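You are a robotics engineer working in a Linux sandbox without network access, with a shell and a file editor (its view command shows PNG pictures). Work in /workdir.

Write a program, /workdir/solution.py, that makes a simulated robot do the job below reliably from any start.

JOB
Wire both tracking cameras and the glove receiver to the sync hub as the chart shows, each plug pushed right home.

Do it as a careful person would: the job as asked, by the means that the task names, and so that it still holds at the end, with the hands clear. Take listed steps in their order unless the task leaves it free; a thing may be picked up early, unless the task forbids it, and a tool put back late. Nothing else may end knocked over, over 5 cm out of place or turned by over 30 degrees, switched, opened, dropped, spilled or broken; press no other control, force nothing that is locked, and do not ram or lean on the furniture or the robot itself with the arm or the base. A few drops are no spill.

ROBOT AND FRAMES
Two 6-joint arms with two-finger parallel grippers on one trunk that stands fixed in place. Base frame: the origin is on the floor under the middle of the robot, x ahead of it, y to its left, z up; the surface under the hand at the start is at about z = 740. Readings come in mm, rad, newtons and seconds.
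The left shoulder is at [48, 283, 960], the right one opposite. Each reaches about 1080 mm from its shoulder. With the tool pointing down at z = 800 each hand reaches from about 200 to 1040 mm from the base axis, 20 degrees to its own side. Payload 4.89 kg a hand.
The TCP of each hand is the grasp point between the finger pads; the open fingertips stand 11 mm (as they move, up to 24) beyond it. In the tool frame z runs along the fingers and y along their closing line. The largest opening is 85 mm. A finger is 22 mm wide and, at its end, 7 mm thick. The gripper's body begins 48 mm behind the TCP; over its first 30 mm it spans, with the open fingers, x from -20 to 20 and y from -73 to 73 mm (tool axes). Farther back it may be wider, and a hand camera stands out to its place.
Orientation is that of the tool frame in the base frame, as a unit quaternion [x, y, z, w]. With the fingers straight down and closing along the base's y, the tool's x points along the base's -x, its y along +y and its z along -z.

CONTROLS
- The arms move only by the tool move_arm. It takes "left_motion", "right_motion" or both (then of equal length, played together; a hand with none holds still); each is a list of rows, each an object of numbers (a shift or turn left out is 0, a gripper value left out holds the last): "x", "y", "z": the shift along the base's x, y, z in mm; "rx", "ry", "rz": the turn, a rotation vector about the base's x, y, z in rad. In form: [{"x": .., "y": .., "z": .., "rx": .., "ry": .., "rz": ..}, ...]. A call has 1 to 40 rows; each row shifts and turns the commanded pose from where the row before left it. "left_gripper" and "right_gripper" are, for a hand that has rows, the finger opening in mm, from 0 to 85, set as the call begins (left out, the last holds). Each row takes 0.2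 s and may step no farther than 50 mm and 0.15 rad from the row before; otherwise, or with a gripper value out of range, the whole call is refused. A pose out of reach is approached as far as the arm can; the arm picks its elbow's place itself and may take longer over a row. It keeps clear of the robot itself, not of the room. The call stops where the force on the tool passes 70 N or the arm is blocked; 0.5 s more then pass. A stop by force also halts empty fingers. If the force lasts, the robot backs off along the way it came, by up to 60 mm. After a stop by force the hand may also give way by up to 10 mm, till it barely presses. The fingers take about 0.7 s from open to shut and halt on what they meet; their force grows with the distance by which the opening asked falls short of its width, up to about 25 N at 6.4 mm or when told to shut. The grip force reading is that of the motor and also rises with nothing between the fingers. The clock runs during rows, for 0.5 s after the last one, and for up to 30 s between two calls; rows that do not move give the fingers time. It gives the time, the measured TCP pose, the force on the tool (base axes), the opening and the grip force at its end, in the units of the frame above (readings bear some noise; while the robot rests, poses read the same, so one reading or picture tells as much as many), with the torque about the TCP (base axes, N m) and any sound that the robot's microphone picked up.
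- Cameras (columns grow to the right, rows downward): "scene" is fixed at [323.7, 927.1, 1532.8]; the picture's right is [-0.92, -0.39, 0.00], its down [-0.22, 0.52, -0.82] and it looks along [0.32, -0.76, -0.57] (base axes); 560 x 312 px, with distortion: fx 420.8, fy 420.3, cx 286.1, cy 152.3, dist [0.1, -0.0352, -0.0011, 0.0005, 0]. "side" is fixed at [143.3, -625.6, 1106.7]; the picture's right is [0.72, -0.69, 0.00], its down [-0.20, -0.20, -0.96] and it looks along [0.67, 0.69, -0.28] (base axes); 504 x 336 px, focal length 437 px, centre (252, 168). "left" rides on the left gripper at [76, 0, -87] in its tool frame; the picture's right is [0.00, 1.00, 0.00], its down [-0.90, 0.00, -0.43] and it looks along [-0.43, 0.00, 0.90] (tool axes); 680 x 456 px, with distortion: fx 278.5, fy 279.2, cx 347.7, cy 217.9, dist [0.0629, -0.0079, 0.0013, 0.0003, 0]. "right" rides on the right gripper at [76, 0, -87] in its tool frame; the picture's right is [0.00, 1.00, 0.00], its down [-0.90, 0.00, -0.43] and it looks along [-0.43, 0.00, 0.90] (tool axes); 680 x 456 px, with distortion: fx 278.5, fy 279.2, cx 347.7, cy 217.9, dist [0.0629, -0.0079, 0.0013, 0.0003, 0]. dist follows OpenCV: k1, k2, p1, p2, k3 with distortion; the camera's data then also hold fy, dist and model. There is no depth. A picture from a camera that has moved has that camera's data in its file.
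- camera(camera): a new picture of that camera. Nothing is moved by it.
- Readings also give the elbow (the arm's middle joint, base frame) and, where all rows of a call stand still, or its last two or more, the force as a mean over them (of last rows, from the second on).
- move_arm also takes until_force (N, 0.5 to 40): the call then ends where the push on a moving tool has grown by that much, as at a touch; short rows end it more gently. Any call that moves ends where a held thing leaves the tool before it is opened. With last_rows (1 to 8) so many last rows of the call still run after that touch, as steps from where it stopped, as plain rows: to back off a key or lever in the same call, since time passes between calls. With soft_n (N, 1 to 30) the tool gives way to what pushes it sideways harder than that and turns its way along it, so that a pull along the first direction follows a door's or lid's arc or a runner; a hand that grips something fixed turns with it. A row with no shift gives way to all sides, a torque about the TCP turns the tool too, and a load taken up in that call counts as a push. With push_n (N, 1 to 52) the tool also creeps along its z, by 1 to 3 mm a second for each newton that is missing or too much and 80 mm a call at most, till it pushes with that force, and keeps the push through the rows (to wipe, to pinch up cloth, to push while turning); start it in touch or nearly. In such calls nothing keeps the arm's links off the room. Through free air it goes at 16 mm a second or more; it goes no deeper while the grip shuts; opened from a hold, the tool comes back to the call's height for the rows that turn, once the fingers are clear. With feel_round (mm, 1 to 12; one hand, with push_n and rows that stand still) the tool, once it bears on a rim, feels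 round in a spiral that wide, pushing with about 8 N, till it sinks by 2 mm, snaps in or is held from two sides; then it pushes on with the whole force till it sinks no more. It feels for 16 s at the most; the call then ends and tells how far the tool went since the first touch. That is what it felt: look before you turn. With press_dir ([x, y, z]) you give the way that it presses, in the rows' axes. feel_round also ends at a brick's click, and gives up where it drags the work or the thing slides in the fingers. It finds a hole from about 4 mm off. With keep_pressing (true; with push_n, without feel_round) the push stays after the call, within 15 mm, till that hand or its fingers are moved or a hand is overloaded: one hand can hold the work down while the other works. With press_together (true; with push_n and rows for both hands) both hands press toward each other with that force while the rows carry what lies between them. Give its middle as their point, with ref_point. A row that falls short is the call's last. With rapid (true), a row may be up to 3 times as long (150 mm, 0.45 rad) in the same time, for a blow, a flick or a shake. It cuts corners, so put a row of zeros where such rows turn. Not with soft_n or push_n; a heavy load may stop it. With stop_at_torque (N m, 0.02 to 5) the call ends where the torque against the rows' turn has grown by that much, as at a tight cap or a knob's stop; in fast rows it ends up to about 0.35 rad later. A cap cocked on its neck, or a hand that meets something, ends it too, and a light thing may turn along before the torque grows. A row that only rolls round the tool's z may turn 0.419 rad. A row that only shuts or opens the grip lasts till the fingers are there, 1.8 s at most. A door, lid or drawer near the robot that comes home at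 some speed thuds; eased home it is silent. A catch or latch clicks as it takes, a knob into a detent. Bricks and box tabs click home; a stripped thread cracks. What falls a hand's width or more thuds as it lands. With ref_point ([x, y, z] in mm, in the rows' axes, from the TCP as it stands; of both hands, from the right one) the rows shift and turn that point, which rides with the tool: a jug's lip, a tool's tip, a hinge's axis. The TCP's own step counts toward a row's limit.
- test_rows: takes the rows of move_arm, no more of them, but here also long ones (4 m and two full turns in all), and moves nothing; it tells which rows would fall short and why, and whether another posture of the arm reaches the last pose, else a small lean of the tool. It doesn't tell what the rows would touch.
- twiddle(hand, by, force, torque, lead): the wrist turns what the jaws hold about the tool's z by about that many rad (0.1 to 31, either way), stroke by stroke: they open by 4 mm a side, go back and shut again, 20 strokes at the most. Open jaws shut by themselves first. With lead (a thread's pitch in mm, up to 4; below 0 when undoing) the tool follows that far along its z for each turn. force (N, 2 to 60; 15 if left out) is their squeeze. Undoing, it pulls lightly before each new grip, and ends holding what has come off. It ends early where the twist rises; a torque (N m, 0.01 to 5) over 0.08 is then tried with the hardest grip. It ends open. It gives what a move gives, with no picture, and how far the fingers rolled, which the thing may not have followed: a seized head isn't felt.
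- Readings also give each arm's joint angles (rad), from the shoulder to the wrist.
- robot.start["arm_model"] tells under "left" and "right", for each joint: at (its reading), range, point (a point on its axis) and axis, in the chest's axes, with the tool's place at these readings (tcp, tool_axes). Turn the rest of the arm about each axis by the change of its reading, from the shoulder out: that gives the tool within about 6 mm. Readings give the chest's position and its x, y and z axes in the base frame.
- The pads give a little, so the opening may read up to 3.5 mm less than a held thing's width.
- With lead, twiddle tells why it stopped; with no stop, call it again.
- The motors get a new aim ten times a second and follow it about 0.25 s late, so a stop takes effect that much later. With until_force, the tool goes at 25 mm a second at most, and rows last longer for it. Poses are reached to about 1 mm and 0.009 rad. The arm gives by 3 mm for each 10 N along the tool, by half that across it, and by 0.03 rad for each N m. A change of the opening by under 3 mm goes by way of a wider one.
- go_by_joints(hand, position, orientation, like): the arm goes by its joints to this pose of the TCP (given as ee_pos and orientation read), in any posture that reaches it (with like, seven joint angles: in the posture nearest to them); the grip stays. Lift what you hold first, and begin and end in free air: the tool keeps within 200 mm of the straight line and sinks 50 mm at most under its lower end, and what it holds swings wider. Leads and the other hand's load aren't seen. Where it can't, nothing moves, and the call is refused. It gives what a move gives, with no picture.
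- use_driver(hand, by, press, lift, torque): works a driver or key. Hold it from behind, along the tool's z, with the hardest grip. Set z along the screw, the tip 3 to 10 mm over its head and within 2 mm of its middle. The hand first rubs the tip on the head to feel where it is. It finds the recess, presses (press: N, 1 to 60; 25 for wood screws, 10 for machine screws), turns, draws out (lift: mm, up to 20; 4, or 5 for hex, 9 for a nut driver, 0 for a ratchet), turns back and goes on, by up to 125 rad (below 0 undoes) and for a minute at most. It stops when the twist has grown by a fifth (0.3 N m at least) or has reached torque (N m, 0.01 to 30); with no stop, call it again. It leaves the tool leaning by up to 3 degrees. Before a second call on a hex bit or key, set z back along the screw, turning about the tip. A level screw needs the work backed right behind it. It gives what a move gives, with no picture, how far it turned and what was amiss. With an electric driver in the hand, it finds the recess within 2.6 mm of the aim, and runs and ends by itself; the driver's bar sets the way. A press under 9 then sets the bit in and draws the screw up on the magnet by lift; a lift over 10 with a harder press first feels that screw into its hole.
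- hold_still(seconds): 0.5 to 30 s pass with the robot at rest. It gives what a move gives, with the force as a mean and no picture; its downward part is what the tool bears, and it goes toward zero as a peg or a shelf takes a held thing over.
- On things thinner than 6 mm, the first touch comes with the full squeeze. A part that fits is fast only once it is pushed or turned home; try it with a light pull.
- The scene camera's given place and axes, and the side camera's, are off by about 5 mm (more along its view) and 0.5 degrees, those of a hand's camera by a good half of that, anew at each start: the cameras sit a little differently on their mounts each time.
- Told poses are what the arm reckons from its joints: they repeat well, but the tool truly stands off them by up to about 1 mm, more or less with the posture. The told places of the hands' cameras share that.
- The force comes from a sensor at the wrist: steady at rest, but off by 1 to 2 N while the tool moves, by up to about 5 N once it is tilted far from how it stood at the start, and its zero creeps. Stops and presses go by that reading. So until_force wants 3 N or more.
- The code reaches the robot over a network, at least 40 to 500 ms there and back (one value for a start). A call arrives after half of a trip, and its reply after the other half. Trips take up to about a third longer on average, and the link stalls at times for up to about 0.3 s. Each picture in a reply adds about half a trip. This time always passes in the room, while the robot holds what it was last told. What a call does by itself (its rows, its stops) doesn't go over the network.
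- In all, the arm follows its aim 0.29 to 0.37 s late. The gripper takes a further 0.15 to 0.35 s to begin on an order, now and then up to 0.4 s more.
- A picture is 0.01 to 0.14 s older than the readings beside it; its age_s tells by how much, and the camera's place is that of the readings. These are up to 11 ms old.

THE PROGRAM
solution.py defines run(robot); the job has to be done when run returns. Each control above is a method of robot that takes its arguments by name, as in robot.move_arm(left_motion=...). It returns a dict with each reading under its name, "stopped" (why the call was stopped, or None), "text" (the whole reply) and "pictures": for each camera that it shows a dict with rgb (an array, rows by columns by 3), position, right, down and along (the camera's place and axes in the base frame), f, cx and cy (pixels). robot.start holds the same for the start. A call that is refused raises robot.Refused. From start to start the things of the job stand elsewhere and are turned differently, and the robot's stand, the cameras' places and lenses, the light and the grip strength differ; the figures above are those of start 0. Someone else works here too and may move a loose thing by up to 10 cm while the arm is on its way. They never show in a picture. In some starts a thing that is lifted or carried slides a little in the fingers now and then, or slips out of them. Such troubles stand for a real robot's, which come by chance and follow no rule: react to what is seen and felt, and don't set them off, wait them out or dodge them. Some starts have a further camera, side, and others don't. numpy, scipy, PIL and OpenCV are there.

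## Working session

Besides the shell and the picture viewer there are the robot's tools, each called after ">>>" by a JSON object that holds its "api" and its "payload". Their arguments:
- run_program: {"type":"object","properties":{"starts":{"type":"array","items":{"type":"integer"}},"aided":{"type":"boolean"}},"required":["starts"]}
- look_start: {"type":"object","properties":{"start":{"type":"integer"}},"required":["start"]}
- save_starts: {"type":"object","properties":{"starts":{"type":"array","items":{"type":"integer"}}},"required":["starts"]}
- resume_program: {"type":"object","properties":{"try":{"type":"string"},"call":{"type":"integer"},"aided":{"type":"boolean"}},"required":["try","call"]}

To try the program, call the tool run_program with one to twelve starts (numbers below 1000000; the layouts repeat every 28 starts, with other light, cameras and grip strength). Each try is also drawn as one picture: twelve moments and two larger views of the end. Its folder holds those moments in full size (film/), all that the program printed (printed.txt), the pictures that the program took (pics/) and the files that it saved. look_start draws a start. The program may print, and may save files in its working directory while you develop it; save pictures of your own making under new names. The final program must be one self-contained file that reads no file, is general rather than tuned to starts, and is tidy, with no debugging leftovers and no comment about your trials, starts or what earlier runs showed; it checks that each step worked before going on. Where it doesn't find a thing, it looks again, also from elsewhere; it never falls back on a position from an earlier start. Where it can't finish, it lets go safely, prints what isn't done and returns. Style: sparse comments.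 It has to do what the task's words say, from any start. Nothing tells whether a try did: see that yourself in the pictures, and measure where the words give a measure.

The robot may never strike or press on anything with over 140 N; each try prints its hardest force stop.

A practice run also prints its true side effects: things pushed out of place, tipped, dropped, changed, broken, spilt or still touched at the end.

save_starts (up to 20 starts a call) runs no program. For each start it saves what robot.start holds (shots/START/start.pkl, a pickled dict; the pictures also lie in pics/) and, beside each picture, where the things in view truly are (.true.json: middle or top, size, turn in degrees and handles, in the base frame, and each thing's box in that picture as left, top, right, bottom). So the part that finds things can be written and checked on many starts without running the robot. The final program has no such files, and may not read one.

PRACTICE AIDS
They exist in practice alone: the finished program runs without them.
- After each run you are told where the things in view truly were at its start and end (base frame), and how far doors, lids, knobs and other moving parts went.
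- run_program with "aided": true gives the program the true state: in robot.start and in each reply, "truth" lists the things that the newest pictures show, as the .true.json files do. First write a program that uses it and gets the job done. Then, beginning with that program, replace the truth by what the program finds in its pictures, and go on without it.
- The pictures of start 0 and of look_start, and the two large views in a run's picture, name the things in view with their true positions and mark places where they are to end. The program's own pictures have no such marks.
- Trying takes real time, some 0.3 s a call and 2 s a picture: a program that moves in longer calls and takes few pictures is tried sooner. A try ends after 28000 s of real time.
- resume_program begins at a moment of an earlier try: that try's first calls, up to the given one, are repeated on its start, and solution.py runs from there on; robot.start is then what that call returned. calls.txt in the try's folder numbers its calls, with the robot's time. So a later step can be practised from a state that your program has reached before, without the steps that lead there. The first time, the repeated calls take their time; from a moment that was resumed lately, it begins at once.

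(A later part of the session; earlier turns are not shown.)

```bash
cd /workdir && ls && wc -l src/*.py && cat build.sh && cat src/f_robot.py
```

```text
base.py
build.sh
cal0.py
cal4.pkl
cal6.pkl
ed.py
exp.py
hd.py
lg.sh
lib.py
mates.py
pc.py
pics
runs
sc.py
shots
sim.py
solution.py
src
src_run6
src_run7
src_run8
start0
t1.py
t10.py
t11.py
t12.py
t13.py
t14.py
t15.py
t16.py
t17.py
t18.py
t19.py
t2.py
t3.py
t4.py
t5.py
t6.py
t7.py
t8.py
t9.py
tl.py
up.py
v
zm.py
  159 src/a_view.py
  169 src/b_devices.py
  158 src/c_plugs.py
  233 src/d_leads.py
  470 src/e_plan.py
  391 src/f_robot.py
   81 src/z_dev.py
 1661 total
cd /workdir; cat src/[a-z]_*.py > lib.py
cp lib.py solution.py


# ---------------------------------------------------------------- the robot

OPEN, GRIP = 85.0, 7.0
SAFE_HEIGHT = TABLE + 150
CARRY_HEIGHT = TABLE + 54
STANDOFF = 5.0
HIGH_REACH = 830.0
PATIENCE = 16


class Setback(Exception):
    """A step went otherwise than planned; the table has to be looked at again."""


class Hand:
    def __init__(self, side, start):
        self.side, self.sign = side, 1 if side == "left" else -1
        self.mount, self.devices, self.held = Mount(), {}, None
        self.base = np.array(start["arm_model"][side]["point"][0][:2])
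        self.read(start)
        self.aim = self.at, self.axes

    def read(self, reply):
        self.at = np.array(reply[self.side + "_ee_pos"], float)
        self.axes = Rot.from_quat(reply[self.side + "_orientation"]).as_matrix()
        self.force = np.array(reply.get(self.side + "_mean force", reply[self.side + "_wrist_force"]), float)
        self.width = reply[self.side + "_gripper_width"]

    def stretch(self, at, axes):
        return np.linalg.norm((at - WRIST_LENGTH * axes[:, 2])[:2] - self.base)

    def viewpoint(self, at):
        """A pose with the fingers down, drawn in to where the raised arm reaches with ease."""
        excess = max(0.0, self.stretch(at, FINGERS_DOWN) - HIGH_REACH)
        return at - excess * np.r_[unit(at[:2] - self.base), 0], FINGERS_DOWN

    def pose_for(self, plug):
        """The tool pose that puts the held plug where this one is."""
        axes = plug.axes @ self.held.axes.T
        return plug.at - axes @ self.held.at, axes

    def rows(self, poses, step):
        rows, (at, axes) = [], self.aim
        for to, to_axes in poses:
            change = np.r_[to - at, Rot.from_matrix(to_axes @ axes.T).as_rotvec()]
            count = int(max(np.linalg.norm(change[:3]) / step, np.linalg.norm(change[3:]) / 0.14)) + 1
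            rows += [change / count] * count
            at, axes = to, to_axes
        return rows


class Job:
    def __init__(self, robot):
        self.robot = robot
        self.hands = [Hand(side, robot.start) for side in ("left", "right")]
        self.devices, self.middle = {}, np.array([880.0, 0.0])
        self.plugs, self.home, self.unfinished = [], {}, CHART
        self.tried, self.cleared = [], []

    def move(self, paths, step=45.0, opening=None, rest=0, loaded=False, **options):
        """Moves hands through lists of poses. Unless loaded, the next move starts from the measured pose."""
        rows = {hand: hand.rows(poses, step) for hand, poses in paths.items()}
        count = max(max(len(r) for r in rows.values()) + rest, 1)
        for first in range(0, count, 40):
            arguments = dict(options)
            for hand, own in rows.items():
                own = (own + [np.zeros(6)] * count)[first:min(first + 40, count)]
                arguments[hand.side + "_motion"] = [dict(zip(("x", "y", "z", "rx", "ry", "rz"), row.tolist()))
                                                    for row in own]
                if opening is not None:
                    arguments[hand.side + "_gripper"] = float(opening)
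            reply = self.robot.move_arm(**arguments)
            if reply["stopped"]:
                break
        for hand, poses in paths.items():
            hand.read(reply)
            hand.aim = poses[-1] if poses else hand.aim
            note_move(hand, reply, len(paths))  # DEV
            if reply["stopped"] or not loaded:
                hand.aim = hand.at, hand.axes
        return reply

    def look(self, hand):
        picture = self.robot.camera(camera=hand.side)["pictures"][hand.side]
        return View(picture, hand.mount, hand.width)

    def overview(self, variant=0):
        """Pictures of the whole table from four places a hand; each variant uses other places."""
        views = []
        nudge = np.array([np.sin(2.1 * variant) * 30, np.sin(1.3 * variant) * 45, np.sin(0.8 * variant) * 25])
        places = [(-75, 350), (-250, 330), (-250, 150), (-75, 110)]
        if self.hands[0].at[1] + self.hands[1].at[1] < 2 * self.middle[1]:
            places.reverse()
        for x, y in places:
            at = np.r_[self.middle + [x, y], TABLE + 215] + nudge
            self.move({h: [h.viewpoint(at - [0, 220 * (1 - h.sign), 0])] for h in self.hands}, opening=OPEN, rest=1)
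            views += [self.look(hand) for hand in self.hands]
        return views

    def park(self, hand):
        return np.r_[self.middle + [-170, 370 * hand.sign], TABLE + 215], FINGERS_DOWN

    def survey(self):
        """Finds the devices, and calibrates each hand's camera on their socket frames."""
        for variant in range(4):
            overview = self.overview(variant)
            rough = find_devices(overview)
            if "hub" in rough:
                self.middle = rough["hub"][:2]
            if len(rough) < len(PORTS):
                continue
            views = {hand: [v for v in overview if v.mount is hand.mount] for hand in self.hands}
            self.move({hand: [self.park(hand)] for hand in self.hands})
            for left, right, back, height, yaw, lean, roll in (
                    (210, -300, 100, 135, 0, 0.05, 0), (250, -310, 75, 85, -0.45, 0.3, 0),
                    (190, -225, 65, 70, 0, 0.45, 0), (140, -250, 80, 90, 0.45, 0.25, 0),
                    (160, -190, 75, 100, 0, 0.15, 0.3), (55, -320, 65, 70, 0, 0.3, 0), (270, -65, 65, 70, 0, 0.3, 0)):
                poses = {}
                for hand, y in zip(self.hands, (left, right)):
                    row = turn(rough["hub"][3])
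                    at = np.r_[self.middle, TABLE + height] + row @ [-back, y, 0]
                    poses[hand] = [(at, row @ turn(yaw * hand.sign, lean, roll * hand.sign) @ FINGERS_DOWN)]
                self.move(poses, rest=2)
                for hand in self.hands:
                    views[hand].append(self.look(hand))
            self.move({hand: [(np.r_[hand.at[:2], SAFE_HEIGHT], hand.axes)] for hand in self.hands})
            found = [calibrate(views[hand], hand.mount, rough) for hand in self.hands]
            note("calibrated", [h.mount.error for h in self.hands], found)  # DEV
            if all("hub" in f for f in found) and all(name in found[0] or name in found[1] for name in PORTS):
                self.devices = {name: np.mean([f[name] for f in found if name in f], 0) for name in PORTS}
                for hand, own in zip(self.hands, found):
                    hand.devices = {**self.devices, **own}
                self.middle = self.devices["hub"][:2]
                return
        raise Setback("the devices were not found")

    def hover(self, grasp):
        """Brings the hand over a grasp and the other hand out of its way."""
        hand, axes = grasp.hand, grasp.axes
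        other = self.hands[1 - self.hands.index(hand)]
        at = tool_pose(grasp.way[-1], axes)[0]
        at = at - axes[:, 2] * max(35, TABLE + 56 - grasp.way[-1][2])
        self.move({hand: [(np.r_[at[:2], SAFE_HEIGHT], axes), (at, axes)], other: [self.park(other)]},
                  opening=grasp.opening, rest=2)

    def reach_in(self, grasp, shift=0):
        hand, axes = grasp.hand, grasp.axes
        poses = [tool_pose(point + shift, axes) for point in grasp.way]
        above = poses[0][0] - axes[:, 2] * (hand.at[2] - poses[0][0][2])
        self.move({hand: [(above, axes)] + poses}, step=5, until_force=5, rest=1)
        if np.linalg.norm(hand.at - poses[-1][0]) > 3:
            raise Setback("the fingers met something on the way in")

    def withdraw(self, hand):
        """Sets down what the hand still holds, lets go and rises."""
        if hand.held:
            drop = hand.held.carried_by(hand.at, hand.axes).at[2] - TABLE - BODY[2] - 1
            self.move({hand: [(hand.at - drop * UP, hand.axes)]}, step=4, until_force=4)
        self.move({hand: []}, opening=hand.width + 6.5, rest=3)
        axes, hand.held = hand.axes, None
        clear = hand.at - axes[:, 2] * max(0, TABLE + 85 - hand.at[2])
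        self.move({hand: [(clear, axes), (np.r_[clear[:2], max(clear[2], SAFE_HEIGHT)], axes)]}, step=15)

    def pick(self, plug, grasp):
        """Grips a plug and finds how it sits between the fingers."""
        hand = grasp.hand
        self.hover(grasp)
        view = self.look(hand)
        prior = Plug(plug.colour, plug.at + hand.devices["hub"][:3] - self.devices["hub"][:3], plug.axes)
        prior.at[2] += self.devices["hub"][2] - (plug.at[2] if plug.port else TABLE + SOCKET_HEIGHT)
        seen = fit_plug(prior, [view], [2, 2, 0.15, 0.02, 0.008, 0.05])
        note_held(view, prior, seen)  # DEV
        if seen.support < 0.5 or np.linalg.norm(seen.tip - prior.tip) > 4.5:
            raise Setback("the plug is no longer where it was")
        self.reach_in(grasp, seen.at - plug.at)
        if not plug.port:
            view = self.look(hand)
            note_held(view, seen, seen)  # DEV
            if cable_alongside(view, seen, grasp.way[-1], grasp.opening):
                raise Setback("a cable runs between the fingers")
        self.move({hand: []}, opening=GRIP, rest=3)
        if not 13 < hand.width < 16.5:
            raise Setback("the fingers did not shut on the plug alone")
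        held = seen.seen_from(hand.at, hand.axes)
        nose = unit(held.axes[:, 0] * [1, 0, 1])
        held = Plug(plug.colour, held.at * [1, 0, 1], np.c_[nose, [0, 1, 0], np.cross(nose, [0, 1, 0])])
        view = self.look(hand)
        prior = held.carried_by(view.tool_at, view.tool_axes)
        seen = fit_held(prior, view, [4, 1, 0.2, 0.01, 0.012, 0.01], [(x, 0, 0, 0, 0, 0) for x in range(-9, 10, 3)])
        note_held(view, prior, seen)  # DEV
        if seen.support < 0.45 or (seen.at - prior.at) @ prior.axes[:, 0] < -4:
            raise Setback("the plug does not sit well between the fingers")
        hand.held = seen.seen_from(view.tool_at, view.tool_axes)

    def check_held(self, hand):
        """Looks at the held plug, follows it if it has slid, and gives its pose."""
        view = self.look(hand)
        prior = hand.held.carried_by(view.tool_at, view.tool_axes)
        plug = fit_held(prior, view, [0.5, 0.3, 0.1, 0.01, 0.006, 0.01], [np.zeros(6)])
        if plug.support < 0.7 or np.linalg.norm(plug.at - prior.at) > 0.7:
            starts = [(x, 0, z, 0, dip, 0) for x in (-5, 0, 5) for z in (-4, 0) for dip in (-0.3, 0, 0.3)]
            plug = fit_held(prior, view, [1.0, 0.5, 1.0, 0.02, 0.08, 0.02], starts)
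            note("SLID")  # DEV
        note_held(view, prior, plug)  # DEV
        if plug.support < 0.4:
            raise Setback("no plug is seen between the fingers")
        hand.held = plug.seen_from(view.tool_at, view.tool_axes)
        return hand.held.carried_by(hand.at, hand.axes)

    def haul(self, hand, poses):
        """Moves with a plug in the hand, stopping if its lead catches."""
        reply = self.move({hand: poses}, step=14, until_force=6, rest=2)
        if hand.width < 12:
            hand.held = None
            raise Setback("the plug slipped out")
        if reply["stopped"] or np.linalg.norm(hand.at - poses[-1][0]) > 4:
            raise Setback("the lead was held back")

    def lift(self, hand, out):
        """Slides the held plug out from under things and raises it over everything."""
        clear, plug = hand.at + out + 1.5 * UP, hand.held.carried_by(hand.at, hand.axes)
        self.haul(hand, [(clear, hand.axes), (clear + UP * max(10, CARRY_HEIGHT - plug.at[2]), hand.axes)])

    def carry(self, hand, goal):
        """Brings the raised plug down to a pose, from a little behind it."""
        at, axes = hand.pose_for(goal)
        before = at - 6 * goal.axes[:, 0]
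        height = max(at[2] + CARRY_HEIGHT - goal.at[2], hand.at[2])
        front = min(hand.at[0], self.devices["hub"][0] - 52)
        self.haul(hand, [(np.r_[front, hand.at[1:]], hand.axes), (np.r_[front, hand.at[1], height], hand.axes),
                         (np.r_[before[:2], height], axes), (before, axes), (at, axes)])

    def lay_down(self, hand, place):
        self.carry(hand, Plug(place.colour, place.at + 12 * UP, place.axes))

    def push(self, hand, port):
        """Pushes the held plug, its tip entered, to the bottom of its socket. Tells whether it snapped in."""
        goal = plugged(hand.devices, port)
        way, snapped = goal.axes[:, 0], False
        for extra in (4.5, 7.0, 9.0):
            travel = (hand.pose_for(goal)[0] - hand.aim[0]) @ way + extra
            reply = self.move({hand: [(hand.aim[0] + way * travel, hand.aim[1])]}, step=2, rest=2, loaded=True)
            snapped = snapped or "snap" in reply["text"]
            if (hand.aim[0] - hand.at) @ way > (4.0 if snapped else 6.0) or reply["stopped"]:
                break
        self.move({hand: [(hand.aim[0] - way * ((hand.aim[0] - hand.at) @ way - 1), hand.aim[1])]}, loaded=True)
        hand.held = None
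        return snapped

    def insert(self, hand, port):
        mouth, socket = socket_pose(hand.devices, port)
        way = socket[:, 0]
        for left, up in ((0, 0), (0, -2), (0, 2), (0, -4), (0, 4), (2, 0), (-2, 0), (0, -6), (0, 6)):
            for _ in range(3):
                plug = self.check_held(hand)
                if plug.axes[:, 0] @ way > np.cos(0.035) and np.linalg.norm(mouth - STANDOFF * way - plug.tip) < 3:
                    break
                swing = socket @ plug.axes.T
                if abs((swing @ hand.axes)[0, 2] - 0.2) > 0.36:
                    raise Setback("the plug has turned too far in the fingers")
                self.move({hand: [(mouth - STANDOFF * way + swing @ (hand.at - plug.tip), swing @ hand.axes)]},
                          step=3, rest=2)
            error = mouth + socket @ [0, left, up] - hand.held.carried_by(hand.at, hand.axes).tip
            gap, origin, zero = error @ way, hand.at, hand.force
            lined_up = hand.aim[0] + error
            self.move({hand: [(lined_up - 2 * way, hand.axes), (lined_up + 4.5 * way, hand.axes)]},
                      step=1.5, rest=2, loaded=True)
            depth, force = (hand.at - origin) @ way - gap, (zero - hand.force) @ way
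            note("entered", depth, force, "side", hand.at - origin - error, hand.force - zero)  # DEV
            if hand.width < 12:
                hand.held = None
                raise Setback("the plug slipped out")
            if depth > 1.7 and force < 11:
                return self.push(hand, port)
            note("MISS")  # DEV
            self.move({hand: [(lined_up - STANDOFF * way, hand.aim[1])]}, step=3, rest=2)
        raise Setback("the plug does not enter its socket")

    def transfer(self, scene, plug, goal, grasp):
        """Takes a plug into a socket or to a place on the table; failing that, lays it back."""
        hand = grasp.hand
        self.pick(plug, grasp)
        self.lift(hand, grasp.out)
        if not goal.port:
            return self.lay_down(hand, goal)
        try:
            self.carry(hand, plugged(hand.devices, goal.port).moved([-STANDOFF - TIP_LENGTH[plug.colour], 0, 0, 0, 0, 0]))
            if self.insert(hand, goal.port):
                self.home[goal.port] = None
            note("SNAP" if goal.port in self.home else "NOSNAP", goal.port)  # DEV
        except Setback:
            if hand.held:
                self.lay_down(hand, free_place(scene, plug, [hand])[1] or plug)
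            raise

    def push_home(self, plug, grasp):
        self.pick(plug, grasp)
        self.push(grasp.hand, plug.port)
        self.home[plug.port] = None

    def drag(self, grasp):
        hand = grasp.hand
        note("DRAG", grasp.way, grasp.out, grasp.cost)  # DEV
        self.tried.append(grasp.way[0])
        self.hover(grasp)
        self.reach_in(grasp)
        self.move({hand: []}, opening=0, rest=3)
        if not 1.5 < hand.width < 5.5:
            raise Setback("the fingers did not shut on the cable alone")
        start = hand.at + 3 * UP
        self.move({hand: [(start, hand.axes), (start + grasp.out, hand.axes)]}, step=10, until_force=4)

    def take_stock(self, scene):
        """A plug counts as home if it was felt to go there and has not visibly crept out since."""
        for port, gap in list(self.home.items()):
            plug = scene.in_port(port)
            if not plug or plug.gap > (2.4 if gap is None else gap + 1.0):
                del self.home[port]
            elif gap is None:
                self.home[port] = plug.gap
        self.plugs = scene.plugs
        self.unfinished = [(a, b) for a, b in CHART if a not in self.home or b not in self.home
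                           or scene.in_port(a).mate not in (None, scene.in_port(b))]

    def actions(self, scene):
        """What can be done next, best first, as a grasp and what to do with it."""
        for plug in (p for p in scene.plugs if p.port and p.port not in self.home):
            note("PUSH HOME", plug.port, plug.gap)  # DEV
            yield plan_grasp(scene, plug, self.hands, plug, self.tried), partial(self.push_home, plug)
        for plug, goal, grasp in ranked_steps(scene, self.hands, self.tried):
            if grasp and self.cleared.count(goal.port) < 2:
                clearing = plan_clearing(scene, plug, goal, self.hands, self.tried)
                if clearing:
                    self.cleared.append(goal.port)
                    plug, goal, grasp = clearing
            elif not grasp:
                goal = free_place(scene, plug, self.hands, lambda p: 20 * (not best_hand(self.hands, p, goal, 0.26)))[1]
                grasp = goal and plan_grasp(scene, plug, self.hands, goal, self.tried)
            note_step(plug, goal, grasp)  # DEV
            yield grasp, partial(self.transfer, scene, plug, goal)
            yield plan_drag(scene, plug, self.hands, self.tried), self.drag
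        for plug in hidden_mates(scene):
            note("HIDDEN", plug.at)  # DEV
            yield plan_drag(scene, plug, self.hands, self.tried), self.drag

    def advance(self, variant):
        """Looks at the table and does the best next step, if any is left."""
        scene = Scene(self.overview(variant), self.devices, self.plugs)
        note_scene(self, scene)  # DEV
        self.take_stock(scene)
        if not self.unfinished:
            return
        grasp, action = next((choice for choice in self.actions(scene) if choice[0]), (None, None))
        if not grasp:
            raise Setback("no loose plug can be reached")
        try:
            action(grasp)
        except Setback:
            self.tried.append(grasp.way[0])
            raise
        finally:
            self.withdraw(grasp.hand)

    def work(self):
        variant = fruitless = most = 0
        while self.unfinished and fruitless < PATIENCE:
            try:
                self.advance(variant)
            except (Setback, ValueError, IndexError, self.robot.Refused) as trouble:
                note_trouble(trouble)  # DEV
                print(f"Looking again: {trouble}.")
                variant += 1
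            fruitless, most = 0 if len(self.home) > most else fruitless + 1, max(most, len(self.home))


def run(robot):
    robot = Spy(robot)  # DEV
    job = Job(robot)
    try:
        job.survey()
        job.work()
        job.move({hand: [job.park(hand)] for hand in job.hands})
    except (Setback, robot.Refused) as trouble:
        print(f"Stopped: {trouble}.")
    for a, b in job.unfinished:
        print(f"Not done: the {COLOUR_NAMES[PORTS[a[0]][a[1]]]} lead from the {a[0]} to the {b[0]}.")
    if not job.unfinished:
        print("All seven leads are plugged in.")
    note_end()  # DEV
```

```bash
cd /workdir && cat src/e_plan.py
```

```text
# ---------------------------------------------------------------- planning

FINGERS_DOWN = np.diag([-1.0, 1.0, -1.0])
FINGER_HALF_WIDTH = 11.0
REACH, WRIST_LENGTH = 900.0, 242.0
PAD_END = fingertip(15)
LEANS = (0.12, 0), (0.26, 0.3), (0.4, 1.2)


def tool_axes(axes, lean):
    """The tool over something with these axes, fingers at its sides, leaning back from its nose."""
    return axes @ turn(pitch=lean) @ FINGERS_DOWN


def tool_pose(fingers, axes):
    return fingers - PAD_END * axes[:, 2], axes


def box_points(low, high, spacing):
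    lines = [np.linspace(a, b, int((b - a) / spacing) + 2) for a, b in zip(low, high)]
    points = np.stack(np.meshgrid(*lines), -1).reshape(-1, 3)
    return points[((points == low) | (points == high)).any(1)]


def plug_points(plug):
    half = 6 if plug.colour in (BLUE, GREEN) else 2.5
    return plug.world(np.vstack([box_points(-BODY, BODY, 5), box_points([-28, -3, -3], [-20, 3, 3], 7),
                                 box_points([20, -half, -2], [16 + TIP_LENGTH[plug.colour], half, 2], 7)]))


def seated_points(plug):
    """A plug in its socket, with the first length of its cable, which cannot give way."""
    return np.vstack([plug_points(plug), plug.world(box_points([-50, -1, -2], [-32, 1, 1], 5))])


def fixed_points(devices):
    """Points on the devices, their lenses and aerial, and on the chart behind them."""
    parts, top = [], DEVICE_HEIGHT - SOCKET_HEIGHT
    for name, place in devices.items():
        depth, half = DEVICE_SIZE[name]
        local = [box_points([0, -half, -SOCKET_HEIGHT], [depth, half, top], 7)]
        if name == "hub":
            sheet = box_points([0, -320, 0], [0.1, 170, 330], 25) @ turn(pitch=-0.4).T
            local.append(sheet + [depth, 0, -SOCKET_HEIGHT])
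        elif name == "glove receiver":
            local.append(box_points([35, -4, top], [50, 4, top + 90], 10))
        else:
            local.append(box_points([25, -22, top], [70, 22, top + 32], 10))
        parts.append(place[:3] + np.vstack(local) @ turn(place[3]).T)
    return np.vstack(parts)


def hand_clearance(points, fingers, axes, opening):
    """How far the nearest point keeps from the hand and from its way in; below zero it is struck."""
    if not len(points):
        return 99.0
    x, y, z = ((points - fingers) @ axes).T
    wide = np.interp(-z, [36, 44, 78, 90], [FINGER_HALF_WIDTH, 20, 20, 42])
    thick = np.minimum(opening / 2 + np.interp(-z, [3, 7, 35, 42, 75], [7.5, 13.5, 14, 27, 60]), 75)
    camera = np.sqrt((x - 80) ** 2 + y ** 2 + np.maximum(z + PAD_END + 95, 0) ** 2) - 30
    return min(np.maximum(np.maximum(np.abs(x) - wide, np.abs(y) - thick), z).min(), camera.min())


def jaw_clearance(points, fingers, axes, opening):
    """How far each cable point keeps from under and between the fingers."""
    x, y, z = ((points - fingers) @ axes).T
    return np.maximum(np.maximum(np.abs(x) - FINGER_HALF_WIDTH, np.abs(y) - opening / 2 - 5), z + 1) - CABLE_RADIUS


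def shortfall(clearance, wanted):
    return max(0.0, wanted - clearance) / wanted


class Surroundings:
    """What lies near a place: things that must not be struck, loose plugs, and runs of cable."""

    def __init__(self, scene, plug, centre, own=(0, 45)):
        def near(points, radius):
            return points[np.linalg.norm(points[:, :2] - centre[:2], axis=1) < radius]

        others = [p for p in scene.plugs if p is not plug]
        self.fixed = near(np.vstack([fixed_points(scene.devices), scene.strange[::3]]
                                    + [seated_points(p) for p in others if p.port]), 170)
        self.loose = near(np.vstack([NOTHING] + [plug_points(p) for p in others if not p.port]), 100)
        self.runs, self.foreign = [], []
        cables = [densify(plug.cable)] + [densify(p.cable) for i, p in enumerate(others)
                                          if p is not plug.mate and p.mate not in others[:i]]
        for k, cable in enumerate(cables):
            wanted = np.linalg.norm(cable[:, :2] - centre[:2], axis=1) < 90
            if k == 0:
                wanted[max(0, own[0] // 2):own[1] // 2] = False
            labels, count = ndimage.label(wanted)
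            runs = [cable[labels == i + 1] for i in range(count)]
            self.runs += runs
            self.foreign += runs if k else []

    def cost_at(self, fingers, axes, opening):
        fixed = hand_clearance(self.fixed, fingers, axes, opening)
        loose = hand_clearance(self.loose, fingers, axes, opening)
        return np.inf if fixed < 1 else 2 * shortfall(fixed, 3) + 2 * shortfall(loose, 2.5) ** 2


class Grasp:
    """The fingertips come down on the first point of way, shut at its last, and shift by out before they rise."""

    def __init__(self, cost, hand, axes, opening, way, out):
        self.cost, self.hand, self.axes, self.opening = cost, hand, axes, opening
        self.way, self.out = np.array(way), out


def ways_in(plug, fingers, axes, lean):
    """Ways to a grasp: straight down, or brushing a cable off the plug, along it or sideways."""
    ahead, left, up = (axes @ FINGERS_DOWN @ turn(pitch=lean).T).T
    yield 0.0, [fingers]
    for shift in (10, 16, 22, 30, 38, 48, -10, -16, -24):
        start = fingers + shift * ahead
        start[2] = max(start[2], fingers[2])
        yield 1.5 + abs(shift) * (0.04 if shift > 0 else 0.15), [start, fingers]
    for shift in (0, 18, 32, 42, -20, -30):
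        low = fingers + shift * ahead
        low[2] = max(low[2], fingers[2])
        along, _, height = (low - plug.at) @ np.c_[ahead, left, up]
        top = BODY[2] if abs(along) < 28 else 5.0
        high = low + up * max(0, top + 1.0 + FINGER_HALF_WIDTH * np.sin(abs(lean)) - height)
        for side in (-32, -26, -20, -14, -9, 9, 14, 20, 26, 32):
            cost = 2.0 + 0.05 * abs(side) + abs(shift) * (0.02 if shift > 0 else 0.04)
            yield cost, [high + side * left, high] + ([low] if shift else []) + [fingers]


def way_cost(around, way, axes, opening):
    path = np.vstack([densify(np.array(way), 4), way[-1]])
    cost = 0.0
    for run in around.runs:
        gaps = np.array([jaw_clearance(run, point, axes, opening) for point in path])
        cost += 1.5 * shortfall(gaps[0].min(), 3) ** 2
        if gaps[0].min() < -2.5:
            return np.inf
        touched = np.flatnonzero(gaps.min(1) < -1.5)
        if len(touched) and touched[0] > 0:
            # A cable is brushed away only if the finger's side meets it, not its end.
            first = touched[0]
            if abs(unit(path[first] - path[first - 1])[2]) > 0.8:
                return np.inf
            last = min(first + 1, len(path) - 1)
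            height = (-(run - path[first]) @ axes[:, 2])[(gaps[first] < 0) | (gaps[last] < 0)].max()
            cost += 0.5 + 2 * shortfall(height, 2.5) ** 2
    return cost + max(around.cost_at(point, axes, opening) for point in path[::-2])


def ways_out(around, plug):
    """Level shifts that free a plug's nose from all rigid things above it: (cost, shift, cost for each cable)."""
    nose = plug.world([(x, y, 0) for x in np.linspace(6, BODY[0] + TIP_LENGTH[plug.colour], 6) for y in (-5, 0, 5)])
    trees = [cKDTree(points[points[:, 2] > plug.at[2] - 1, :2]) for points in [around.fixed] + around.runs]
    ways = []
    for back in (2, 10, 18, 26, 34, 44, 56, 70):
        for side in (0, -8, 8, -16, 16, -24, 24, -32, 32):
            shift = turn(plug.yaw) @ [-back, side, 0]
            rigid, *cables = (tree.query((nose + shift)[:, :2])[0].min() for tree in trees)
            if rigid > 4:
                ways.append((back / 35 + abs(side) / 25, shift, [7 * shortfall(gap, 11) for gap in cables]))
    return sorted(ways, key=lambda w: w[0])


def best_way_out(around, ways, way_in, axes, opening):
    def touches(run, path):
        path = np.vstack([densify(np.array(path), 4), path[-1]])
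        return min(jaw_clearance(run, point, axes, opening).min() for point in path) < -1.5

    brushed = [touches(run, way_in) for run in around.runs]
    heading = turn(np.arctan2(-axes[1, 0], -axes[0, 0]))
    ahead = [(np.abs((run - way_in[0]) @ heading[:, :2] - [38, 0]) < [38, 7]).all(1).any() for run in around.runs]
    best = (np.inf, None)
    for cost, shift, over_nose in ways:
        cost += sum(c for c, b, a in zip(over_nose, brushed, ahead) if a or not b)
        if cost < best[0]:
            end = way_in[-1] + shift
            cost += sum(8 for run, b, a in zip(around.runs, brushed, ahead) if a and b and touches(run, [way_in[0], end]))
            cost += max(around.cost_at(end - share * shift, axes, 15) for share in (0, 0.33, 0.67)) / 2
            best = min(best, (cost, shift), key=lambda b: b[0])
    return best


def best_hand(hands, plug, goal, lean):
    """The hand that best reaches both a plug and its goal, or None."""
    poses = [tool_pose(p.at - 5 * p.axes[:, 0], tool_axes(p.axes, lean)) for p in (plug, goal)]
    hand = min(hands, key=lambda h: max(h.stretch(*pose) for pose in poses))
    return hand if max(hand.stretch(*pose) for pose in poses) < REACH else None


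def plan_grasp(scene, plug, hands, goal, tried):
    """The best grip on a plug's body by a hand that also reaches the goal, or None."""
    around = Surroundings(scene, plug, plug.at)
    _, dip, roll = Rot.from_matrix(plug.axes).as_euler("ZYX")
    frame = turn(plug.yaw, np.clip(-dip, -0.6, 0.5), np.clip(roll, -0.45, 0.45))
    options = []
    for lean, lean_cost in LEANS:
        axes, hand = tool_axes(frame, lean), best_hand(hands, Plug(plug.colour, plug.at, frame), goal, lean)
        if not hand:
            continue
        for along, along_cost in ((-2, 0), (1, 0.5), (-6, 0.5), (-10, 2.0)):
            for height, height_cost in ((1.6, 0), (5.0, 0.8 + 3 * lean)):
                for opening, opening_cost in ((25, 0), (21, 0.4), (19, 1.2)):
                    fingers = plug.at + frame @ [along, 0, height + FINGER_HALF_WIDTH * np.sin(lean) - BODY[2]]
                    sag = FINGER_HALF_WIDTH * abs(axes[2, 0]) + (opening / 2 + 7) * abs(axes[2, 1])
                    fingers[2] = max(fingers[2], TABLE + 1.6 + sag)
                    options.append((lean_cost + along_cost + height_cost + opening_cost, hand, lean, fingers, opening))
    best = Grasp(14.0, None, None, None, [], None)
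    exits = [(0.0, np.zeros(3), [])] if plug.port else ways_out(around, plug)
    for base, hand, lean, fingers, opening in sorted(options, key=lambda o: o[0]):
        axes = tool_axes(frame, lean)
        floor = base + around.cost_at(fingers, axes, opening)
        for extra, way in ways_in(plug, fingers, axes, lean):
            if floor + extra >= best.cost or hand.stretch(*tool_pose(way[0], axes)) > REACH:
                continue
            cost = base + extra + way_cost(around, way, axes, opening)
            cost += sum(4 / (1 + (np.linalg.norm(way[0] - start) / 5) ** 2) for start in tried)
            if cost < best.cost:
                more, out = best_way_out(around, exits, way, axes, opening)
                if cost + more < best.cost:
                    best = Grasp(cost + more, hand, axes, opening, way, out)
    return best if best.hand else None


def plugged(devices, port):
    """The plug that belongs in a port, pushed home."""
    mouth, axes = socket_pose(devices, port)
    plug = Plug(PORTS[port[0]][port[1]], mouth - BODY[0] * axes[:, 0], axes)
    plug.port = port
    return plug


def lead_shape(a, b):
    """How the cable between two plugs will lie, on top of all else: as near to its hairpin shape as it can."""
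    t = np.linspace(0, 1, 80)
    hairpin = np.sign(a.at[1] - b.at[1]) * np.interp(t, [0.375, 0.625], [0, np.pi])
    modes = np.array([np.sin(k * np.pi * t) / k for k in range(1, 6)])
    bends, step = np.zeros(len(modes)), 0.98 * CABLE_LENGTH / len(t)
    for _ in range(6):
        pieces = -step * np.exp(1j * (a.yaw + (b.yaw - a.yaw) * t + hairpin + bends @ modes))
        slope = modes @ (1j * pieces)
        miss = complex(*(b.tail - a.tail)[:2]) - pieces.sum() + slope @ bends
        bends = np.linalg.lstsq([slope.real, slope.imag], [miss.real, miss.imag], rcond=None)[0]
    path = complex(*a.tail[:2]) + np.cumsum(pieces)
    return np.c_[path.real, path.imag, np.interp(t, [0, 0.5, 1], [a.at[2] + 3, TABLE + 12, b.at[2] + 3])]


def dragged(mate, plug, goal):
    """Where a loose mate is likely to slide and swing while its plug is carried to a goal."""
    side = np.sign(mate.at[1] - plug.at[1])
    back, spread = goal.at[0] - mate.at[0], side * (mate.at[1] - goal.at[1])
    push = min(back, goal.at[0] - plug.at[0]) * np.interp(spread, [20, 45, 70, 110], [0.9, 0.45, 0.17, 0.08])
    pull = max(0.0, spread - 195)
    back, spread = back - push + 0.3 * pull, spread + 0.4 * push - 0.75 * pull
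    yaw = side * (back + spread - 88) / 200 + 0.15 * mate.yaw
    return Plug(mate.colour, [goal.at[0] - back, goal.at[1] + side * spread, mate.at[2]], turn(yaw))


def hindrance(plug, rigid, slack, doubt=0.0):
    """A quick measure of how badly rigid and slack things bar the way to a plug."""
    frame = turn(plug.yaw)
    room = hand_clearance(rigid, plug.at + frame @ [-6, 0, -3], tool_axes(frame, 0.26), 21)
    ahead, left, up = ((slack - plug.at) @ frame).T
    gap = np.hypot(np.maximum(np.abs(ahead - 2) - 10, 0), np.maximum(np.abs(left) - 12, 0))
    nearness = np.clip((17 + doubt - gap) / (12 + 2 * doubt), 0, 1)
    cover = (nearness * np.where(up > 0, 6.0, 3.0)).max(initial=0)
    return 12 * np.clip((5 + doubt - room) / (4 + 2 * doubt), 0, 1) + cover


def is_left_end(plug):
    way = np.vstack([-plug.axes[:, 0], np.diff(plug.cable[:-1], axis=0), plug.mate.axes[:, 0]])
    bend = wrap(np.diff(np.arctan2(way[:, 1], way[:, 0]))).sum()
    return bend > 0 if abs(bend) > 0.8 else plug.at[1] > plug.mate.at[1]


def open_steps(scene):
    """For each unfinished link of the chart, the (plug, port) pairs that may come next."""
    steps = {}
    for colour in range(4):
        empty = []
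        for link in (link for link in CHART if PORTS[link[0][0]][link[0][1]] == colour):
            ends = [scene.in_port(port) for port in link]
            if not any(ends):
                empty.append(link)
            elif not all(ends):
                mate = (ends[0] or ends[1]).mate
                if mate and not mate.port:
                    steps[link] = [(mate, link[ends.index(None)])]
        loose = [p for p in scene.plugs if p.colour == colour and p.mate and not p.port and not p.mate.port]
        lefts = [p if is_left_end(p) else p.mate for i, p in enumerate(loose) if p.mate not in loose[:i]]

        def distance(pairs):
            return sum(np.sum((p.at - socket_pose(scene.devices, link[0])[0]) ** 2) for link, p in pairs)

        pairings = [list(zip(e, p)) for e in permutations(empty) for p in permutations(lefts)]
        for link, plug in min(pairings, key=distance):
            steps[link] = [(plug, link[0]), (plug.mate, link[1])]
    return steps


def lead_stages(devices, ends):
    """A lead's stages as (rigid, slack) points, and the moves between: (from, to, plug gripped, doubt, cost)."""
    first = ends[0][0]
    goals = [plugged(devices, port) for _, port in ends]
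    lying = np.vstack([densify(first.cable, 4)] + [plug_points(p) for p, _ in ends])
    done = np.vstack([seated_points(g) for g in goals]), lead_shape(*(goals + [first.mate])[:2])
    stages = [(NOTHING, lying), done]
    if len(ends) == 1:
        return stages, [(0, 1, first, 0, 0)]
    moves = []
    for (plug, _), goal in zip(ends, goals):
        mate = dragged(plug.mate, plug, goal)
        doubt = 3 + 0.25 * np.linalg.norm(mate.at - plug.mate.at)
        crossed = (goal.at[1] - plug.mate.at[1]) * (1 if plug is first else -1) < 0
        moves += [(0, len(stages), plug, 0, 0), (len(stages), 1, mate, doubt, doubt / 5 + 26 * crossed)]
        stages.append((seated_points(goal), np.vstack([lead_shape(goal, mate), plug_points(mate)])))
    return stages, moves


def later_costs(scene, steps):
    """For each plug that may come next, how hard the rest of the job will be after it, done in the best order."""
    leads = [lead_stages(scene.devices, ends) for ends in steps.values()]
    rigid = np.vstack([NOTHING] + [seated_points(p) for p in scene.plugs if p.port])
    slack = np.vstack([NOTHING] + [p.cable + 10 * UP for p in scene.plugs if p.port and p.mate and p.mate.port])
    moves = []
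    for k, (stages, own) in enumerate(leads):
        for before, after, plug, doubt, cost in own:
            table = [[hindrance(plug, stage[0], NOTHING if j == k else stage[1], doubt) + 0.6 * (j != k and n > 1)
                      for n, stage in enumerate(other[0])] for j, other in enumerate(leads)]
            for j, (other, _) in enumerate(leads):
                table[j][0] += 0.6 * (j != k and len(other) == 2)
                # A lead that is drawn far takes along the loose ones that it touches.
                if j != k and before == 0 and cKDTree(other[0][1]).query(stages[0][1])[0].min() < 9:
                    table[j][0] += (scene.devices["hub"][0] - plug.at[0]) / 40
            moves.append((k, before, after, plug, cost + hindrance(plug, rigid, slack, doubt), table))

    @lru_cache(None)
    def rest(state):
        return min((cost + sum(row[n] for row, n in zip(table, state)) + rest(state[:k] + (after,) + state[k + 1:])
                    for k, before, after, _, cost, table in moves if state[k] == before), default=0.0)

    return {plug: rest(tuple(after * (j == k) for j in range(len(leads))))
            for k, before, after, plug, _, _ in moves if before == 0}


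def ranked_steps(scene, hands, tried):
    """Each (plug, goal, grasp or None) that may come next: first those easy to grip that leave the rest uncovered."""
    steps = open_steps(scene)
    costs, grasps = later_costs(scene, steps), {}
    goals = {plug: plugged(scene.devices, port) for ends in steps.values() for plug, port in ends}
    while costs:
        plug = min(costs, key=costs.get)
        if plug in grasps:
            del costs[plug]
            yield plug, goals[plug], grasps[plug]
        else:
            grasps[plug] = plan_grasp(scene, plug, hands, goals[plug], tried)
            costs[plug] += grasps[plug].cost if grasps[plug] else 18


def hidden_mates(scene):
    """Stand-ins for the plugs that are not seen, at the far ends of their cables."""
    for plug in scene.plugs:
        if not plug.mate and len(plug.cable) > 35:
            way = plug.cable[-1] - plug.cable[-5]
            axes = turn(np.arctan2(way[1], way[0]))
            mate = Plug(plug.colour, np.r_[plug.cable[-1, :2], TABLE + BODY[2]] + 35 * axes[:, 0], axes)
            mate.mate, mate.cable = plug, plug.cable[::-1]
            yield mate


def clutter(scene, plug, gone=None):
    """The rigid and the slack points that a plug has to keep clear of, wherever it is laid."""
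    rigid = np.vstack([scene.strange[::9]] + [seated_points(p) for p in scene.plugs if p.port])
    slack = [plug_points(p) for p in scene.plugs if p not in (plug, gone) and not p.port]
    slack += [p.cable + 4 * UP for p in scene.plugs if p is not plug and p is not plug.mate]
    return rigid, np.vstack([NOTHING] + slack)


def outlook(scene, plug, goal):
    """Gives a measure of how much a coming step will hinder another plug at a place."""
    other_end = plugged(scene.devices, next(a if b == goal.port else b for a, b in CHART if goal.port in (a, b)))
    slack = lead_shape(goal, other_end if plug.mate.port else dragged(plug.mate, plug, goal))
    seated, lying = clutter(scene, plug.mate, gone=plug)

    def measure(loose, place):
        if loose is plug.mate:
            return hindrance(dragged(place, plug, goal), np.vstack([seated, seated_points(goal)]), lying, 4)
        return hindrance(place, seated_points(goal), slack, 2)

    return measure


def free_place(scene, plug, hands, further=lambda place: 0.0):
    """A clear place on the table to lay a plug, and its cost."""
    rigid, slack = clutter(scene, plug)
    loose = [p for p in scene.plugs if p is not plug and not p.port]
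    others = cKDTree(np.vstack([NOTHING] + [plug_points(p) for p in loose]))
    strangers = cKDTree(np.vstack([NOTHING] + [p.at for p in loose if p is not plug.mate]))
    face = scene.devices["hub"][0]
    anchor, bend = plug.mate.at if plug.mate else plug.cable[-1], plug.cable[:22][-1]
    side = np.sign(plug.at[1] - anchor[1])
    best = (np.inf, None)
    for x in np.arange(face - 190, face - 35, 10):
        for y in np.arange(-154, 155, 7) + plug.at[1]:
            spread = side * (y - anchor[1])
            yaw = np.clip(0.6 * plug.yaw + (y - plug.at[1]) / 300, -0.6, 0.6)
            place = Plug(plug.colour, [x, y, TABLE + BODY[2]], turn(yaw))
            # A lead springs back if its ends lie close side by side but far apart lengthwise.
            cost = np.linalg.norm(place.at - plug.at) / 150 + max(0, abs(x - anchor[0]) - 0.8 * spread) / 12
            cost += 6 * shortfall(spread, 45) + max(0, spread - 180) / 12 + max(0, x - face + 85) / 80
            cost += max(0, scene.devices["glove receiver"][1] - 40 - y) / 5
            cost += max(0, y - scene.devices["left camera"][1] - 130) / 5
            if cost < best[0] and best_hand(hands, plug, place, 0.26):
                cost += hindrance(place, rigid, slack, 4) + further(place)
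                cost += 10 * shortfall(others.query([place.tip, place.at, place.tail])[0].min(), 24)
                cost += 8 * shortfall(strangers.query(np.linspace(place.tail, bend, 20))[0].min(), 26)
                best = min(best, (cost, place), key=lambda b: b[0])
    return best


def plan_clearing(scene, plug, goal, hands, tried):
    """A (plug, place, grasp) that takes a loose plug from where the coming step would cover it, or None."""
    measure = outlook(scene, plug, goal)
    for loose in sorted((p for p in scene.plugs if not p.port and p is not plug), key=lambda p: -measure(p, p)):
        harm = measure(loose, loose)
        if harm > 2:
            cost, place = free_place(scene, loose, hands, partial(measure, loose))
            grasp = plan_grasp(scene, loose, hands, place, tried) if cost < harm - 1 else None
            if grasp and grasp.cost < harm - cost:
                return loose, place, grasp
    return None


def plan_drag(scene, plug, hands, tried):
    """A grip on a plug's cable whose way out draws the plug into the open, or None."""
    cable, (rigid, slack) = densify(plug.cable), clutter(scene, plug)
    rigid = np.vstack([rigid, fixed_points(scene.devices)])
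    rigid = rigid[np.linalg.norm(rigid - plug.at, axis=1) < 200]
    tied = plug.mate and plug.mate.port
    away = np.sign((cable[:60].mean(0) - cable[-60:].mean(0)) @ turn(plug.yaw)[:, 1])
    best = Grasp(np.inf, None, None, None, [], None)
    for k in range(7, min(len(cable) - 4, 70), 3):
        ahead = unit((cable[k - 3] - cable[k + 3]) * [1, 1, 0])
        frame = turn(np.arctan2(ahead[1], ahead[0]))
        axes = tool_axes(frame if ahead[0] > -0.2 else frame @ turn(np.pi), 0.0)
        fingers = np.r_[cable[k, :2], max(TABLE + 0.8, cable[k, 2] - 5)]
        hand = min(hands, key=lambda h: h.stretch(*tool_pose(fingers, axes)))
        near = Surroundings(scene, plug, fingers, own=(2 * k - 30, 2 * k + 30))
        grip = k / 30 + 2 * way_cost(near, [fingers], axes, 14)
        grip += sum(4 / (1 + (np.linalg.norm(fingers - start) / 8) ** 2) for start in tried)
        for back in (0, 30, 50, 70, 90, 115):
            for side in (-60, -40, -20, 0, 20, 40, 60):
                shift = frame @ [-back, side, 0]
                cost = grip + np.hypot(back, side) / 50
                taut = np.linalg.norm(fingers + shift - cable[-1]) > CABLE_LENGTH - 2 * k - 40
                if cost >= best.cost or np.hypot(back, side) < 35 or (tied and taut):
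                    continue
                kept = [-max(0, back - (40 if tied else 10)), side * np.exp(-k / 45) * (1.4 if side * away > 0 else 0.3), 0]
                end = Plug(plug.colour, plug.at + turn(plug.yaw) @ kept, plug.axes)
                cost += hindrance(end, rigid, slack, 10) + max(0, scene.devices["hub"][0] - 200 - end.at[0]) / 5
                path = [fingers + share * shift for share in np.linspace(0, 1, 7)]
                if cost < best.cost and all(hand.stretch(*tool_pose(point, axes)) < REACH for point in path):
                    cost += min(6, max(near.cost_at(point, axes, 4) for point in path))
                    met = [any(jaw_clearance(run, point, axes, 4).min() < 0 for run in near.foreign) for point in path]
                    cost += np.maximum.accumulate(met).mean() * np.hypot(back, side) / 15
                    if cost < best.cost and all(hand_clearance(near.fixed, point, axes, 14) > 2 for point in path):
                        best = Grasp(cost, hand, axes, 14, [fingers], shift)
    return best if best.hand else None
```

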